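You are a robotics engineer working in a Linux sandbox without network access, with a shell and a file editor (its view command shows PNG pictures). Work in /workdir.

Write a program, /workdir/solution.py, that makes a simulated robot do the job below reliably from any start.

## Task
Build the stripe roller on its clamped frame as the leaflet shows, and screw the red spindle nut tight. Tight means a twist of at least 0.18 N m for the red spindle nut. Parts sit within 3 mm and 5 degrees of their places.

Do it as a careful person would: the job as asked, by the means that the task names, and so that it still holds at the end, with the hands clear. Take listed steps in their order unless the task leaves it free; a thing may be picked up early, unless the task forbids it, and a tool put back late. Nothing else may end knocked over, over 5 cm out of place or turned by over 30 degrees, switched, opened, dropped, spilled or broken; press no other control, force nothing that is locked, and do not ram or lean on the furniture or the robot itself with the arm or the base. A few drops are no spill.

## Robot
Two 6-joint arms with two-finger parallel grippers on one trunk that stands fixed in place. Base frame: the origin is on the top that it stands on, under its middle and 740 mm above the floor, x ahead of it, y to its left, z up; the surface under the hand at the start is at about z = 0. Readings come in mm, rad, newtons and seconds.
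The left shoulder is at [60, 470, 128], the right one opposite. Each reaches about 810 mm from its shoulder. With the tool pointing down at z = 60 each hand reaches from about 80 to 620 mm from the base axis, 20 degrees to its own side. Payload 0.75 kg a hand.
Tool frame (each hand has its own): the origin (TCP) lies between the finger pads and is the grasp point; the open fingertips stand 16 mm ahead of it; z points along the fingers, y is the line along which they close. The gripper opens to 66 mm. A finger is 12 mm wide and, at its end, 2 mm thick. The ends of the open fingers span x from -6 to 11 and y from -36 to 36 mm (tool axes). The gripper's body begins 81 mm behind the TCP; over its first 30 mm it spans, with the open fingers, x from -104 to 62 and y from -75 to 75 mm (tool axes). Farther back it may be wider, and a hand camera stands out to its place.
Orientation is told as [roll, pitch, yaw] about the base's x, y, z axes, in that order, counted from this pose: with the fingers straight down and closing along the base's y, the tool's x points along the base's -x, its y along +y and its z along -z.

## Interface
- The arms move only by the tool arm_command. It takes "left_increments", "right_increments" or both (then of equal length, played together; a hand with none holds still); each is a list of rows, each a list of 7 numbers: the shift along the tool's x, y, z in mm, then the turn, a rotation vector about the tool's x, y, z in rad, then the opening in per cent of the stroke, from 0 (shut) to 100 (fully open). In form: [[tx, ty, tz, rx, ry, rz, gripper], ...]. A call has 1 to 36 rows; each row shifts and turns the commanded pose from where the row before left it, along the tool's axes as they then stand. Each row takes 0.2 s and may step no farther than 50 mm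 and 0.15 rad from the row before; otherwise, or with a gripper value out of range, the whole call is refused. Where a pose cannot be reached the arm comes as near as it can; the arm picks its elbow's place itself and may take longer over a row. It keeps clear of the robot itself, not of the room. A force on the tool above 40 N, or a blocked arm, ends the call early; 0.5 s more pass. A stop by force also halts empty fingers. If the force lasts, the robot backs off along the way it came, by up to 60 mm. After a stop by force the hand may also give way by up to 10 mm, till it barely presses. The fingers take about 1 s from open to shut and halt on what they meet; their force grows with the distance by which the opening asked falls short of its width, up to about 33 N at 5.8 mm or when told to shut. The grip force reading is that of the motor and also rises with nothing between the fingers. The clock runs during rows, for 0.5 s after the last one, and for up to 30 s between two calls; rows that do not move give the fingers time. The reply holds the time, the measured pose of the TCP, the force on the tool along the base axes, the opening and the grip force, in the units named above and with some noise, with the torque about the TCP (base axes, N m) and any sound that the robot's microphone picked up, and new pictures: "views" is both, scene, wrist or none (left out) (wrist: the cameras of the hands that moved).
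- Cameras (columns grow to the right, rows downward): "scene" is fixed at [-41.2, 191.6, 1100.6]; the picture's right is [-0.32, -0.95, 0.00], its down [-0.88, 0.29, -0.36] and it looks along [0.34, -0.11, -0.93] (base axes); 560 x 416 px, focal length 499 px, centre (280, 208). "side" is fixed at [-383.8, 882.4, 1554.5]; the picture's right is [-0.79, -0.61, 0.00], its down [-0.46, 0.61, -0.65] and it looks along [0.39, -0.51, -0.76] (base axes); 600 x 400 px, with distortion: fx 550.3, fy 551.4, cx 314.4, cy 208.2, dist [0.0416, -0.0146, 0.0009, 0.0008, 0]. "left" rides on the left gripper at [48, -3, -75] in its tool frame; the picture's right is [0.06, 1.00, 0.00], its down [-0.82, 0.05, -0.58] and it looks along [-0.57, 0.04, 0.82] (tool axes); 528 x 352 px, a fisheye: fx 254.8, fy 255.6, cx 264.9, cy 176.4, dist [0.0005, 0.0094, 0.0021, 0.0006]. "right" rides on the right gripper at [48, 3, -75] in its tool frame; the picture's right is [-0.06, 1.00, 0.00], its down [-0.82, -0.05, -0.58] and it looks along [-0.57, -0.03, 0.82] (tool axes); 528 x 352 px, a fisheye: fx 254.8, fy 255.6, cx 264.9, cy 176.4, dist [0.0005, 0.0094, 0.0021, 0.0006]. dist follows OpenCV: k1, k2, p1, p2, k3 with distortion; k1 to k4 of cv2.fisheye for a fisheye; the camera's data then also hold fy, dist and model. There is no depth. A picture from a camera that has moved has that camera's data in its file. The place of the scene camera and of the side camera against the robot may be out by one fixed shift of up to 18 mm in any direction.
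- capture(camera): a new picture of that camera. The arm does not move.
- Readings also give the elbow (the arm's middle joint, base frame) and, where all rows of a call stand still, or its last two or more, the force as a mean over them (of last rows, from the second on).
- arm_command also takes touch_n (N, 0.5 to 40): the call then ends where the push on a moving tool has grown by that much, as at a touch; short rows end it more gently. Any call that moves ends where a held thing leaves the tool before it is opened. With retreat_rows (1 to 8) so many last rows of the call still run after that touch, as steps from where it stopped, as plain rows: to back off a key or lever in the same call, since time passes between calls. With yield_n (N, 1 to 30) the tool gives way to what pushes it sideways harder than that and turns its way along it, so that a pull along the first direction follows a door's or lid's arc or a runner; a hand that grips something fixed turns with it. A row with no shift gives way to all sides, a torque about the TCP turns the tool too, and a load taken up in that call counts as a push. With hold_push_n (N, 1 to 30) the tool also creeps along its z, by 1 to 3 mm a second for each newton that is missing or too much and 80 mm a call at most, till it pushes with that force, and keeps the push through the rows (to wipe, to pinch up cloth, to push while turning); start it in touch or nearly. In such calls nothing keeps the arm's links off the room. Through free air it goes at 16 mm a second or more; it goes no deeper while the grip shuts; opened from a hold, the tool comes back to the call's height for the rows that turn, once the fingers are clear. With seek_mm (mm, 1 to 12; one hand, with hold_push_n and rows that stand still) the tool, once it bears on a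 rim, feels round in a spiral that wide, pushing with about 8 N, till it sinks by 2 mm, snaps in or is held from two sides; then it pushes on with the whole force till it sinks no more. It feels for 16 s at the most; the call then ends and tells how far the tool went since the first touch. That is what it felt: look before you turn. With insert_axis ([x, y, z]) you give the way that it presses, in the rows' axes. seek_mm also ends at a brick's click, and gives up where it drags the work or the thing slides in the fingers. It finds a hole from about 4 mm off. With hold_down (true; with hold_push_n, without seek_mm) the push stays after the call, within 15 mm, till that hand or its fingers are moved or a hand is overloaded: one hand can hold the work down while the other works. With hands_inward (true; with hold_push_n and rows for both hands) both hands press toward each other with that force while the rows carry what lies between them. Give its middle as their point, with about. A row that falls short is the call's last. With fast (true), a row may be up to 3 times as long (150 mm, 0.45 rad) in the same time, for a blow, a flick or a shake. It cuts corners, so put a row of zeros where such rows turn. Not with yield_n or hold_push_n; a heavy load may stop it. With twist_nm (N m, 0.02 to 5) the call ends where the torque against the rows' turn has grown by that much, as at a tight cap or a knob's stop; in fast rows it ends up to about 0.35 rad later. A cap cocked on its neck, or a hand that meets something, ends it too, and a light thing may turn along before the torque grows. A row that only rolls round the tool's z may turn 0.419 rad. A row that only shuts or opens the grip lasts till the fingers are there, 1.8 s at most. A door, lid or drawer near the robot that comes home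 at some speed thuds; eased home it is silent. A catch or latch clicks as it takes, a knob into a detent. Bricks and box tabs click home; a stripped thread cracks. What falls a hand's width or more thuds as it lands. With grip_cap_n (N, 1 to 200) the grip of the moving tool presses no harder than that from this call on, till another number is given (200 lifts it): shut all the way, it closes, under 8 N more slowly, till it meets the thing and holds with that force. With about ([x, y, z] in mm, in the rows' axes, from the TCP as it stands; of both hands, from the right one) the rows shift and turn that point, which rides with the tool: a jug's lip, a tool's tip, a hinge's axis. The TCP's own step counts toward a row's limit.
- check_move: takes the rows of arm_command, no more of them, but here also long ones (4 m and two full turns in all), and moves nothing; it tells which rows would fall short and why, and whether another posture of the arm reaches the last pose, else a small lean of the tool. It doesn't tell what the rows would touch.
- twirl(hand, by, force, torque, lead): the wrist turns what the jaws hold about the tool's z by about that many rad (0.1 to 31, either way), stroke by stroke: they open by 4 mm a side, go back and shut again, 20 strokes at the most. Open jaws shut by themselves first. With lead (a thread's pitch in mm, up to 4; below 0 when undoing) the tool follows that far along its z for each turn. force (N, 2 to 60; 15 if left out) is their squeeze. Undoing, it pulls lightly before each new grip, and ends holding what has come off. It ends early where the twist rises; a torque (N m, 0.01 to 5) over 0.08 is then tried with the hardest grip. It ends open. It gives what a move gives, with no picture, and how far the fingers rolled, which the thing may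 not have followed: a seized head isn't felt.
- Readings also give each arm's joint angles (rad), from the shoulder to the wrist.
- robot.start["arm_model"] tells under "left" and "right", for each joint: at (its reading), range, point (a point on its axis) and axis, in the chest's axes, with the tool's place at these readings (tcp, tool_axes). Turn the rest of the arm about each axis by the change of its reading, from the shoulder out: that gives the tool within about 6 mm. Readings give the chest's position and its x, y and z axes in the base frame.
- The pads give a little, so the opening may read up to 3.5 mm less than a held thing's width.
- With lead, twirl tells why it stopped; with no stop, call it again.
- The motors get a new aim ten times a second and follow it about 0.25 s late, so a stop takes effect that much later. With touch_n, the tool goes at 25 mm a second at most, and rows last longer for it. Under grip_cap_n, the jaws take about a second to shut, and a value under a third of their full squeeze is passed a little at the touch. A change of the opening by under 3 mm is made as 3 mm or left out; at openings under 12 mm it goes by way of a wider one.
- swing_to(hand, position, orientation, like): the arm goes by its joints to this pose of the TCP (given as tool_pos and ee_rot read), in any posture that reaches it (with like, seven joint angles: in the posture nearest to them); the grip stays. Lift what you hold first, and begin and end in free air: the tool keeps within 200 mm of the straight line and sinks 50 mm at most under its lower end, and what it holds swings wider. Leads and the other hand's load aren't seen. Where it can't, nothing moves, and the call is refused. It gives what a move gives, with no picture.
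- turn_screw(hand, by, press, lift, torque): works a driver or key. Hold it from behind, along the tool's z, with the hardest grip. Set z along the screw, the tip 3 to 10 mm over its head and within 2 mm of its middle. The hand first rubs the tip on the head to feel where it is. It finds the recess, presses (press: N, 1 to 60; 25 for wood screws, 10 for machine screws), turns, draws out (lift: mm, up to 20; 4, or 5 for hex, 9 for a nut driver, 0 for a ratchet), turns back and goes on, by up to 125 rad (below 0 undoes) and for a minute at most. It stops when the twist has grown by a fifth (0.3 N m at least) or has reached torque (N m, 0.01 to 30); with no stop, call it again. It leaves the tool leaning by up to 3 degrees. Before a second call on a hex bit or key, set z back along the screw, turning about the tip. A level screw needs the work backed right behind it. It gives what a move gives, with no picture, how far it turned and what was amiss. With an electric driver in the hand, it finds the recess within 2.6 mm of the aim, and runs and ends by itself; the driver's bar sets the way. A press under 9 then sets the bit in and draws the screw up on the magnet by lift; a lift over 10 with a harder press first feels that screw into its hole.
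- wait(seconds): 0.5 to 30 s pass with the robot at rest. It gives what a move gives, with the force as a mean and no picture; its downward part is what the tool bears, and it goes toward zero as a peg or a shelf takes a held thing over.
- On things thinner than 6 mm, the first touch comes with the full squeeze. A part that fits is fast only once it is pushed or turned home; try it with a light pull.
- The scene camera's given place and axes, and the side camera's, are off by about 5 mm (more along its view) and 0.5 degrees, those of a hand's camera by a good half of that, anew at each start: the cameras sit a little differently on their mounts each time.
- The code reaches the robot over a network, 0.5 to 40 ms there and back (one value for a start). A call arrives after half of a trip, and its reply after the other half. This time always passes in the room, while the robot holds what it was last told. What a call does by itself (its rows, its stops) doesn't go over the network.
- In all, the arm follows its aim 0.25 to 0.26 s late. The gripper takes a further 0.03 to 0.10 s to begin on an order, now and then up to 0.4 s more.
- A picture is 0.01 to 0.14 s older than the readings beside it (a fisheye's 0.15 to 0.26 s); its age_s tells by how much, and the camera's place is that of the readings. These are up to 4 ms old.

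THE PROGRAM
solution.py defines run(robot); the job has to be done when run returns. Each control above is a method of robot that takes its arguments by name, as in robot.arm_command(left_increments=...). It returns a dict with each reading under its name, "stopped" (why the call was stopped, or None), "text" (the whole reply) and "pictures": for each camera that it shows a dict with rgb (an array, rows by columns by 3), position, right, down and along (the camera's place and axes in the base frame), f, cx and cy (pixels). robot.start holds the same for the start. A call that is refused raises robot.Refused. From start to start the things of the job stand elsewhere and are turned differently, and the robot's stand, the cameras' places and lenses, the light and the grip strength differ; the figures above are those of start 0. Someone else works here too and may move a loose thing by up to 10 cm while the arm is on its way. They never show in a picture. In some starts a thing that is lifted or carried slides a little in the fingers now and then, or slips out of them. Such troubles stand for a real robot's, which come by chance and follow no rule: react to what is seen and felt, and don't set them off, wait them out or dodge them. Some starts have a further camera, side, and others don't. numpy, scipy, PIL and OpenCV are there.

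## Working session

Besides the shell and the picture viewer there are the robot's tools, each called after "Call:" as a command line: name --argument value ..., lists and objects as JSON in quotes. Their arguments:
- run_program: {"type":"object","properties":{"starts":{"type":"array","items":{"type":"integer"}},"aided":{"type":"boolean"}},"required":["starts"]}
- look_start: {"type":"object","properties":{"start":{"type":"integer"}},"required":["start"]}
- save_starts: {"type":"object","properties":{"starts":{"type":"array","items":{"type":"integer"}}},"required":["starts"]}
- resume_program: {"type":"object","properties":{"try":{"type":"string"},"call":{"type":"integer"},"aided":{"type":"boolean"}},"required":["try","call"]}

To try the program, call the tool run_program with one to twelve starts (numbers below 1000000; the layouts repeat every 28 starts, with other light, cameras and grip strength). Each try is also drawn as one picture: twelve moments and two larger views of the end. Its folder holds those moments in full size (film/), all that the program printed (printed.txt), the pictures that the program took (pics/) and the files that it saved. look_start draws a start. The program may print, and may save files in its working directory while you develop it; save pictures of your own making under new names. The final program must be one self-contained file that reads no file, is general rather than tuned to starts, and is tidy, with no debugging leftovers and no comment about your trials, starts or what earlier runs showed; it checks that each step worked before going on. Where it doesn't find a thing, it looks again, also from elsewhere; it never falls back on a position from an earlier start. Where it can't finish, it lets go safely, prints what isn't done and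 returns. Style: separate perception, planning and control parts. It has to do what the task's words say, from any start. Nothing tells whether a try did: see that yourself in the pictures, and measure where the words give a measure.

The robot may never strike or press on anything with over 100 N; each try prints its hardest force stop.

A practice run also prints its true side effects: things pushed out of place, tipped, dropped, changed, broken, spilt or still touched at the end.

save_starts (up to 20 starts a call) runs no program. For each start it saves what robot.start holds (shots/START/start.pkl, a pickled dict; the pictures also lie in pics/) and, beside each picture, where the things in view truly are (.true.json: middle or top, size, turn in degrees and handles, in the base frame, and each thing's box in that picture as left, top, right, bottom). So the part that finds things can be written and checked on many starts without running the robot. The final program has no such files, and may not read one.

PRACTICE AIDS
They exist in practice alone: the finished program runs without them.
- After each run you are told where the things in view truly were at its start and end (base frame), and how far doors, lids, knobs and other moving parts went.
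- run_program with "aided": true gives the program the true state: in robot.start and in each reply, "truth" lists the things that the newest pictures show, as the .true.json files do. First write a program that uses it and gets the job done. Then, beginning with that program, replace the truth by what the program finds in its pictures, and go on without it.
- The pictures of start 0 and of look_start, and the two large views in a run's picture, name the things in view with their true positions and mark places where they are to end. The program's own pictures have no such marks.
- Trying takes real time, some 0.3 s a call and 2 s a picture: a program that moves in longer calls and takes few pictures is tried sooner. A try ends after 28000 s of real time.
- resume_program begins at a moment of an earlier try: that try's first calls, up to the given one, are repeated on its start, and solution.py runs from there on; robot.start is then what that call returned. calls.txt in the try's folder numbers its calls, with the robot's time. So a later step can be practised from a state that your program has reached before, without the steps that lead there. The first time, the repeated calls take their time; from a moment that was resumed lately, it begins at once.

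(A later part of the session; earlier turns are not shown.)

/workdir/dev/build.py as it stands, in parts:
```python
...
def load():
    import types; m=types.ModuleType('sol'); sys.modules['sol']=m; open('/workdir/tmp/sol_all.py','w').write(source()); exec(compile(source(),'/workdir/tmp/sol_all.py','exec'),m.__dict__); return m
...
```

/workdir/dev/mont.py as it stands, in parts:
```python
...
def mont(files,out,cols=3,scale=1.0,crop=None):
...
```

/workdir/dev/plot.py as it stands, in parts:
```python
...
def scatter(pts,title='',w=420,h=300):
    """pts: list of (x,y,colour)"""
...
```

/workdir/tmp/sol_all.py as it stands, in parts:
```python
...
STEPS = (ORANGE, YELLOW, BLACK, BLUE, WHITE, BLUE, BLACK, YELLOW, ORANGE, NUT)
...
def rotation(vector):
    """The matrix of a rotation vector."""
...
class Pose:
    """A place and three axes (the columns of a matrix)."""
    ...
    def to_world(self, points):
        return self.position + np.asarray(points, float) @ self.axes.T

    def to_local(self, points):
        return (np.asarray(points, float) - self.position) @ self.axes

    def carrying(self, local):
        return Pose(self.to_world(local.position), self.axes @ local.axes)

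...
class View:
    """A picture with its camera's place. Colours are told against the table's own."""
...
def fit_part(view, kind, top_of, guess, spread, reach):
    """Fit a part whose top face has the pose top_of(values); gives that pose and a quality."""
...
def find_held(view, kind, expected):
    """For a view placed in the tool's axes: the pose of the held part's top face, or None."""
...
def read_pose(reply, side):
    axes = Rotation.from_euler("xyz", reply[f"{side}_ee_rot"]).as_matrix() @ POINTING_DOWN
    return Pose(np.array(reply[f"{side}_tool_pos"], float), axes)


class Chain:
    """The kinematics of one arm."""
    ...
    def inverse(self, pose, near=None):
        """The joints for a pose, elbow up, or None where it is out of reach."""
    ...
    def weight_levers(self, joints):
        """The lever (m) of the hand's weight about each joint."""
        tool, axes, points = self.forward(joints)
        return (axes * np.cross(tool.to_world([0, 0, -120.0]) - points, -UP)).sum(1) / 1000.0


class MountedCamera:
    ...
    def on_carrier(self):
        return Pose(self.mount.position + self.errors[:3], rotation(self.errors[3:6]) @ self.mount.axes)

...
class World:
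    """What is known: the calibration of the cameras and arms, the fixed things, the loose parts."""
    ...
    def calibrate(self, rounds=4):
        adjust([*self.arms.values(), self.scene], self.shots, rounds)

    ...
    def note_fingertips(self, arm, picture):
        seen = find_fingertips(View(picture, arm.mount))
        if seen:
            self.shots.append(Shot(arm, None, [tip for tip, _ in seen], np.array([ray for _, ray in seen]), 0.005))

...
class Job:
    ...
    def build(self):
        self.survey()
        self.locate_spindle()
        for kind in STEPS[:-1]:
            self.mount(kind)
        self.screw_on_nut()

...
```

Call:
resume_program --try "012_start19" --call 52 --aided true

```text
start 19: the program ran to its end; ended at 259 s after 65 calls; force stops 0; side effects: none; picture: runs/013_start19/film.png
truly, at the start (base frame, mm): orange end disc middle [176.0, -76.0, 5.0], turned 49.0 degrees; wide yellow ring middle [341.0, -15.0, 13.0], turned 144.0 degrees; short black spacer middle [191.0, -303.0, 5.0], turned 35.0 degrees; narrow blue ring middle [440.0, -360.0, 7.0], turned 146.0 degrees; long white spacer middle [434.0, -250.0, 10.0], turned -42.0 degrees; narrow blue ring middle [226.0, -214.0, 7.0], turned 14.0 degrees; short black spacer middle [227.0, 60.0, 5.0], turned -99.0 degrees; wide yellow ring middle [333.0, -109.0, 13.0], turned -62.0 degrees; orange end disc middle [200.0, -388.0, 5.0], turned 125.0 degrees; red spindle nut middle [413.0, -460.0, 8.0], turned 140.0 degrees; stencil frame middle [313.0, 410.0, 22.0], turned -90.0 degrees; blue clamp bar middle [227.0, 410.0, 6.0], turned -90.0 degrees; letter stencil middle [435.0, 479.0, 8.0], turned -92.0 degrees; blank stencil middle [432.0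, 410.0, 8.0], turned -89.0 degrees; letter stencil middle [432.0, 548.0, 8.0], turned -88.0 degrees; letter stencil middle [435.0, 341.0, 8.0], turned -88.0 degrees
truly, at the end (base frame, mm): orange end disc middle [176.0, -76.0, 5.0], turned 49.0 degrees; wide yellow ring middle [341.0, -15.0, 13.0], turned 144.0 degrees; short black spacer middle [191.0, -303.0, 5.0], turned 35.0 degrees; narrow blue ring middle [440.0, -360.0, 7.0], turned 146.0 degrees; long white spacer middle [434.0, -250.0, 10.0], turned -42.0 degrees; narrow blue ring middle [226.0, -214.0, 7.0], turned 14.0 degrees; short black spacer middle [227.0, 60.0, 5.0], turned -99.0 degrees; wide yellow ring middle [333.0, -109.0, 13.0], turned -62.0 degrees; orange end disc middle [200.0, -388.0, 5.0], turned 125.0 degrees; red spindle nut middle [325.0, -225.0, 188.0], turned 180.0 degrees; stencil frame middle [313.0, 410.0, 22.0], turned -90.0 degrees; stripe roller leaflet middle [613.0, -232.0, 133.0], turned -89.0 degrees; blue clamp bar middle [227.0, 410.0, 6.0], turned -90.0 degrees; letter stencil middle [435.0, 479.0, 8.0], turned -92.0 degrees; blank stencil middle [432.0, 410.0, 8.0], turned -89.0 degrees; letter stencil middle [432.0, 548.0, 8.0], turned -88.0 degrees
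 #96 t237 r n2 [326.7, -230.9, 201.2] op42.2 g0.1 F[-0.5, -0.6, 0.8] Tz-0.01   
 #97 t239 r n7 [326.7, -231.0, 201.2] op42.2 g0.0 F[0.5, -0.5, -1.1] Tz0.01   
 #98 t240 r n2 [326.8, -230.8, 201.2] op30.9 g29.9 F[1.7, 2.1, 1.3] Tz-0.05   
 #99 t241 r n3 [326.8, -230.8, 201.2] op30.9 g29.9 F[2.0, 1.3, 0.9] Tz0.27   
   wind 0 -1.9 -1.961 [-0.12, 0.04, 0.27]
 #100 t242 r n3 [326.6, -230.6, 201.2] op30.9 g30.0 F[-1.9, -0.6, 0.7] Tz0.24   
   wind 1 -1.8 -1.861 [0.03, -0.1, 0.24]
 #101 t244 r n3 [326.4, -230.4, 201.1] op30.6 g30.4 F[-0.4, 0.7, -0.2] Tz0.17   
   wind 2 -1.7 -1.749 [-0.02, -0.04, 0.17]
 #102 t245 r n3 [326.3, -230.4, 201.2] op29.9 g30.1 F[-0.6, -0.3, 0.4] Tz0.25   
   wind 3 -1.6 -1.664 [-0.07, 0.03, 0.25]
 #103 pic right
NUT wind [([325.0, -225.0, 188.0], 180.0, 0)] roll -1.66
 #104 t246 r n3 [326.5, -230.5, 201.2] op30.3 g30.1 F[0.2, -0.9, 0.0] Tz0.51   
   wind 4 -1.5 -1.587 [0.08, 0.0, 0.51]
 #105 t247 r n3 [327.7, -231.7, 201.0] op30.6 g30.7 F[1.3, -0.4, 1.7] Tz0.43   
   wind 5 -1.4 -1.478 [0.09, -0.06, 0.43]
 #106 t248 r n3 [328.4, -233.4, 201.2] op30.3 g30.0 F[0.6, -2.1, 5.4] Tz0.17   
   wind 6 -1.3 -1.35 [-0.01, 0.01, 0.17]
 #107 t249 r n3 [328.4, -235.2, 201.2] op29.9 g29.7 F[-0.5, -3.7, 0.7] Tz0.24   
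   wind 7 -1.2 -1.26 [0.04, 0.01, 0.24]
 #108 pic right
NUT wind [([325.0, -225.0, 188.0], 180.0, 0)] roll -1.26
 #109 t250 r n3 [328.8, -236.4, 201.2] op29.6 g30.2 F[-2.9, -6.0, -0.2] Tz0.37   
   wind 8 -1.1 -1.176 [0.13, -0.18, 0.37]
 #110 t252 r n3 [328.4, -238.0, 201.1] op29.2 g30.0 F[0.4, -5.0, 5.7] Tz0.35   
   wind 9 -1.0 -1.067 [-0.07, 0.3, 0.35]
 #111 t253 r n3 [327.7, -239.6, 201.2] op27.5 g29.9 F[-4.5, -9.3, 6.4] Tz0.18   
   wind 10 -0.9 -0.95 [-0.08, 0.23, 0.18]
 #112 t254 r n3 [327.0, -240.8, 201.4] op26.9 g30.0 F[-6.6, -11.2, 4.7] Tz0.37   
   wind 11 -0.8 -0.869 [0.12, -0.05, 0.37]
 #113 pic right
NUT wind [([325.0, -225.0, 188.0], 180.0, 0)] roll -0.87
 #114 t255 r n3 [326.3, -241.5, 201.0] op26.5 g29.8 F[-9.5, -14.8, 5.8] Tz0.54   
   wind 12 -0.7 -0.791 [-0.03, -0.08, 0.54]
 #115 t256 r n3 [324.3, -243.2, 201.6] op24.5 g29.8 F[-13.0, -15.5, 6.4] Tz0.26   
   wind 13 -0.6 -0.654 [0.08, 0.01, 0.26]
 #116 t259 r n2 [325.4, -252.5, 199.8] op50.7 g0.1 F[-1.4, -1.2, -0.3] Tz-0.03   {'right hand out of reach, approached as far as the arm can': "row 1 (row 1: the arm can't take that pose from this posture; short by 0.0 mm and 0.07 rad)"}
 #117 pic right
NUT end [([325.0, -225.0, 188.0], 180.0, 0)] roll -0.66
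real 359 cpu 30
```

```bash
cd /workdir; grep -A100 -E "^ #52" runs/013_start19/printed.txt | head -72 | cut -c1-260 | grep -v "slide miss"
```

```text
 #52 t115 r n18 [326.9, -229.9, 203.4] op29.9 g30.2 F[-10.9, -10.9, 8.2] Tz0.01 {'hold_push_n': 5.0, 'about': [-3.8210608799840715, 0.0, 0.0]}  
[ -0.26  -0.81 -16.32]
 #53 t145 r n2 [327.0, -229.7, 203.4] op42.2 g0.1 F[0.2, -0.3, -0.1] Tz-0.01   
 #54 t148 r n14 [329.6, -226.5, 198.7] op42.2 g0.0 F[-2.7, -2.6, -1.0] Tz-0.01   
 #55 t149 r n2 [329.0, -227.7, 195.6] op42.2 g0.1 F[-4.7, -3.1, -4.0] Tz0.02   
 #56 t150 r n2 [328.3, -232.1, 196.4] op42.2 g0.1 F[-1.7, -0.8, -4.1] Tz-0.02   
 #57 t151 r n2 [327.0, -231.0, 196.3] op28.2 g30.2 F[-0.3, 3.0, 0.2] Tz-0.02   
 #58 t157 r n15 [327.1, -231.0, 195.8] op28.2 g30.2 F[-0.4, 0.3, -3.8] Tz0.06 {'twist_nm': 0.1}  
stroke 0 True roll 2.7336997812424064 miss [ 0.21 -0.98  5.34  0.01 -0.02 -0.01] [-0.17  0.88 -5.54]
 #59 t158 r n2 [327.1, -231.0, 195.8] op42.2 g0.1 F[1.0, 0.2, 0.5] Tz-0.04   
 #60 t162 r n15 [328.1, -232.5, 197.4] op42.2 g0.2 F[-0.9, -0.6, -0.8] Tz0.0   
 #61 t163 r n2 [328.1, -232.4, 197.6] op42.2 g0.0 F[-0.1, -0.3, -1.2] Tz-0.03   
 #62 t164 r n2 [327.9, -232.1, 198.3] op42.2 g0.0 F[1.8, 1.3, -1.9] Tz-0.01   
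 #63 t165 r n2 [327.0, -230.8, 198.1] op29.6 g29.8 F[3.3, 3.5, -1.6] Tz0.03   
 #64 t169 r n15 [327.1, -230.7, 196.7] op29.6 g30.2 F[4.5, 2.8, -2.9] Tz0.05 {'twist_nm': 0.1}  
stroke 1 True roll 2.7430953171182515 miss [ 0.21 -1.28  4.44  0.   -0.01 -0.01] [-0.18  1.2  -4.59]
 #65 t170 r n2 [328.3, -231.9, 196.8] op41.5 g0.1 F[-0.4, 0.3, 0.7] Tz0.01   
 #66 t174 r n15 [327.0, -231.2, 199.5] op41.5 g0.0 F[0.0, -0.9, -3.1] Tz-0.02   
 #67 t175 r n2 [327.1, -231.2, 199.8] op41.5 g0.0 F[0.5, -0.1, -2.1] Tz0.01   
 #68 t176 r n2 [327.1, -231.1, 200.0] op41.5 g0.0 F[-0.4, 0.5, -2.5] Tz-0.02   
 #69 t177 r n2 [327.2, -230.8, 200.2] op29.9 g30.5 F[2.2, 3.8, 1.1] Tz0.02   
 #70 t181 r n15 [327.0, -230.7, 199.3] op29.9 g30.4 F[6.2, 5.7, 0.5] Tz0.04 {'twist_nm': 0.1}  
stroke 2 True roll 2.735602740763735 miss [ 0.31 -1.28  1.84  0.   -0.   -0.02] [-0.3   1.22 -1.88]
 #71 t182 r n2 [327.0, -230.7, 199.4] op42.2 g0.1 F[0.0, 1.4, -0.9] Tz0.0   
 #72 t186 r n15 [327.7, -231.6, 200.8] op42.2 g0.0 F[4.4, 4.1, 0.8] Tz-0.01   
 #73 t187 r n2 [327.7, -231.6, 200.9] op42.2 g0.1 F[3.7, 3.7, 0.9] Tz0.02   
 #74 t188 r n2 [327.7, -231.6, 201.0] op42.2 g0.0 F[2.3, 1.7, -1.2] Tz-0.01   
 #75 t189 r n2 [327.2, -230.7, 201.1] op30.9 g30.1 F[2.7, 2.4, -0.4] Tz0.03   
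 #76 t195 r n15 [327.0, -230.8, 200.2] op30.9 g29.9 F[1.5, 2.0, -3.5] Tz0.01 {'twist_nm': 0.1}  
stroke 3 True roll 2.7341419936916416 miss [ 0.31 -1.18  0.94 -0.   -0.   -0.02] [-0.29  1.11 -0.94]
 #77 t196 r n2 [326.6, -231.5, 200.5] op41.8 g0.0 F[1.3, 0.8, -2.3] Tz-0.02   
 #78 t200 r n15 [328.1, -232.1, 201.9] op41.8 g0.0 F[4.4, 3.8, 0.9] Tz-0.01   
 #79 t201 r n2 [328.0, -232.1, 202.0] op41.8 g0.1 F[3.8, 4.2, 1.2] Tz0.0   
 #80 t202 r n2 [327.2, -231.5, 202.1] op41.8 g0.0 F[3.4, 2.5, 0.8] Tz-0.01   
 #81 t203 r n2 [326.8, -230.7, 202.0] op30.3 g30.0 F[3.5, 3.2, 0.6] Tz0.02   
 #82 t209 r n29 [326.8, -230.9, 201.0] op30.3 g30.3 F[4.6, 5.3, 0.3] Tz0.06 {'twist_nm': 0.1}  
stroke 4 True roll 2.7393075648557796 miss [ 0.51 -1.08  0.14 -0.    0.   -0.01] [-0.5   1.01 -0.1 ]
 #83 t211 r n2 [326.8, -230.8, 201.1] op42.2 g0.0 F[-0.6, -0.3, -0.4] Tz0.0   
 #84 t214 r n15 [326.4, -231.4, 201.3] op42.2 g0.0 F[2.8, 1.7, -1.1] Tz-0.02   
 #85 t215 r n2 [326.6, -231.4, 201.5] op42.2 g0.1 F[3.0, 2.7, -0.4] Tz-0.03   
 #86 t216 r n2 [327.0, -232.0, 201.6] op42.2 g0.0 F[2.2, 3.2, -0.6] Tz-0.01   
 #87 t217 r n2 [326.2, -231.2, 201.8] op30.9 g30.4 F[3.6, 3.6, -0.7] Tz0.02   
 #88 t224 r n29 [326.7, -231.4, 201.1] op30.6 g30.5 F[-0.2, -0.2, 0.6] Tz0.03 {'twist_nm': 0.1}  
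stroke 5 True roll 2.7354264931946304 miss [ 0.61 -0.58  0.04 -0.   -0.   -0.02] [-0.58  0.5  -0.04]
 #89 t225 r n2 [326.6, -231.9, 201.4] op41.8 g0.1 F[-1.1, -1.2, -3.3] Tz0.03   
 #90 t229 r n15 [327.3, -232.5, 201.4] op41.8 g0.1 F[2.4, 1.7, -0.9] Tz-0.02   
 #91 t230 r n2 [327.3, -232.5, 201.5] op41.8 g0.0 F[2.1, 0.9, 0.2] Tz-0.01   
 #92 t231 r n2 [327.3, -232.5, 201.5] op41.8 g0.1 F[2.2, 1.7, 0.4] Tz0.02   
 #93 t232 r n2 [326.8, -230.7, 201.6] op30.3 g30.2 F[2.7, 3.1, 0.4] Tz0.03   
 #94 t236 r n29 [326.6, -230.9, 201.2] op30.3 g29.9 F[0.2, 1.3, 0.2] Tz-0.25 {'twist_nm': 0.1} stopped in row 18 (right hand): the torque grew by the amount asked; the commanded pose is now the measured one 
stroke 6 False roll 0.3454822638821174 miss [0. 0. 0. 0. 0. 0.] [-0.7   1.01  0.11]
 #95 pic right
NUT snug [([325.0, -225.0, 188.0], -172.0, 0)] roll 0.35
 #96 t237 r n2 [326.7, -230.9, 201.2] op42.2 g0.1 F[-0.5, -0.6, 0.8] Tz-0.01   
 #97 t239 r n7 [326.7, -231.0, 201.2] op42.2 g0.0 F[0.5, -0.5, -1.1] Tz0.01   
 #98 t240 r n2 [326.8, -230.8, 201.2] op30.9 g29.9 F[1.7, 2.1, 1.3] Tz-0.05   
 #99 t241 r n3 [326.8, -230.8, 201.2] op30.9 g29.9 F[2.0, 1.3, 0.9] Tz0.27   
   wind 0 -1.9 -1.961 [-0.12, 0.04, 0.27]
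```

```bash
cd /workdir; cat > tmp/c6.py <<'E'
import sys,pickle,numpy as np,cv2; sys.path.insert(0,'dev'); import build; S=build.load()
np.set_printoptions(precision=2,suppress=True,linewidth=160)
for run,kinds in (('011_start0',S.STEPS[:3]),('011_start19',S.STEPS[:3]),('012_start19',[S.NUT])):
    L=pickle.load(open(f'runs/{run}/log.pkl','rb')); w=S.World(L[0][2]); m=w.arms['right']; kinds=list(kinds)
    w.note_fingertips(m,L[0][2]['pictures']['right']); w.calibrate()
    last=L[0][2]; hov=None; gr=None
    for i,(n,k,r) in enumerate(L):
        if not kinds: break
        kind=kinds[0]
        if n=='capture' and k['camera']=='right':
            v=S.View(r['pictures']['right'],m.on_carrier()); tool=S.read_pose(last,'right')
            if tool.position[2]<80:
                z=tool.position[2]-kind.height; best=None
                for x in (-5,0,5,10):
                    f=S.fit_part(v,kind,lambda u:S.Pose(u,S.POINTING_DOWN),(x,0,z),(4,4,6),8)
                    if best is None or f[1]>best[1]: best=f
                hov=(tool.to_world(best[0].position),best[1]); gr=None
            elif last['right_finger_force']>20:
                e=gr.to_local(hov[0]); top,q=S.find_held(v,kind,S.Pose(e,S.POINTING_DOWN))
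                print(run,kind.name,'by size',e,round(hov[1],2),'nominal z',(gr.position[2]-kind.height).round(1),'held',top.position,np.degrees(top.axes[0,2]).round(1),round(q,2)); kinds.pop(0)
        elif 't' in r:
            last=r
            if gr is None and r['right_finger_force']>20: gr=S.read_pose(r,'right')
E
python3 tmp/c6.py
```

```text
011_start0 orange end disc by size [ 2.2  -0.91  7.17] 0.95 nominal z 8.6 held [2.21 0.03 7.36] 0.7 0.73
011_start0 wide yellow ring by size [2.19 0.57 1.25] 0.88 nominal z 1.1 held [0.99 0.   7.81] -3.8 0.71
011_start0 short black spacer by size [ 4.27 -1.18  6.22] 0.48 nominal z 9.6 held [ 3.46 -0.06  7.54] 1.2 0.78
011_start19 orange end disc by size [4.15 0.67 5.68] 0.96 nominal z 6.6 held [ 2.07 -0.12  6.16] 1.5 0.78
011_start19 wide yellow ring by size [ 4.64 -0.1  -0.36] 0.91 nominal z -0.4 held [ 2.35 -0.13  0.25] 0.3 0.71
011_start19 short black spacer by size [6.29 2.35 4.04] 0.49 nominal z 6.4 held [ 4.46 -0.09  8.46] 1.6 0.81
012_start19 red spindle nut by size [0.38 0.07 2.76] 0.75 nominal z 2.8 held [-4.12 -0.14  5.69] -2.0 0.72
```

```bash
cd /workdir; cat > dev/fric.py <<'E'
import sys,pickle,numpy as np,cv2; sys.path.insert(0,'/workdir/dev'); import build; S=build.load(); from plot import scatter; from mont import mont
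np.set_printoptions(precision=2,suppress=True,linewidth=160)
ims=[]
for run in sys.argv[1:]:
    L=pickle.load(open(f'/workdir/runs/{run}/log.pkl','rb')); st=L[0][2]; ch=S.Chain(st['arm_model']['right'])
    J=lambda r: ch.inverse(S.read_pose(r,'right'),np.array(r['right_joint angles'])[S.MOVING_JOINTS])
    cmd=S.read_pose(st,'right'); qc=J(st); play=np.zeros(6); D=[]
    for n,k,r in L[1:]:
        if 'right_increments' in k:
            q0=qc.copy()
            for row in k['right_increments']:
                cmd=cmd.carrying(S.Pose(np.array(row[:3]),S.rotation(row[3:6]))); q=ch.inverse(cmd,qc); play=np.clip(play+(q-qc)/0.008,-1,1); qc=q
            if r['stopped'] or 'hold_push_n' in k: cmd=S.read_pose(r,'right'); qc=J(r); continue
            if np.abs(qc-q0).max()>0.004: D.append(np.r_[qc-J(r),play,ch.weight_levers(qc)])
    D=np.array(D); print(run,len(D))
    for j in range(6):
        A=np.c_[D[:,6+j],D[:,12+j],np.ones(len(D))]; m=np.abs(D[:,6+j])>.9; c=np.linalg.lstsq(A[m],D[m,j],rcond=1e-2)[0]
        print('  j',j,'coef mrad',c*1000,'std',(1000*D[m,j].std()).round(1),'res',(1000*(D[m,j]-A[m]@c).std()).round(1))
        if j in(0,1,2,4): ims.append(scatter([(d[12+j] if j else i,1000*d[j],(255,0,0) if d[6+j]>.9 else (0,0,255) if d[6+j]<-.9 else (150,150,150)) for i,d in enumerate(D)],f'{run} j{j}',360,260))
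mont(ims,'/workdir/tmp/m.png',4,1.0)
E
python3 dev/fric.py 011_start0 011_start19
```

```text
011_start0 61
  j 0 coef mrad [ 1.56  0.   -0.11] std 3.2 res 2.8
  j 1 coef mrad [ 10.58 -45.44   7.2 ] std 11.2 res 3.5
  j 2 coef mrad [  6.38 -58.67  14.88] std 10.6 res 8.6
  j 3 coef mrad [ 28.58   0.01 -28.98] std 2.7 res 2.5
  j 4 coef mrad [ 2.66 -0.   -0.85] std 6.1 res 5.5
  j 5 coef mrad [ 2.69 -0.   -0.16] std 3.8 res 2.8
011_start19 56
  j 0 coef mrad [2.59 0.   0.3 ] std 4.3 res 3.5
  j 1 coef mrad [  9.49 -36.35   6.15] std 9.6 res 3.6
  j 2 coef mrad [ 6.3  -5.95  3.54] std 6.6 res 4.1
  j 3 coef mrad [-1.62  0.   -2.02] std 1.3 res 0.8
  j 4 coef mrad [ 3.39  0.01 -1.86] std 4.3 res 3.3
  j 5 coef mrad [ 2.89 -0.   -0.98] std 4.4 res 3.6
```

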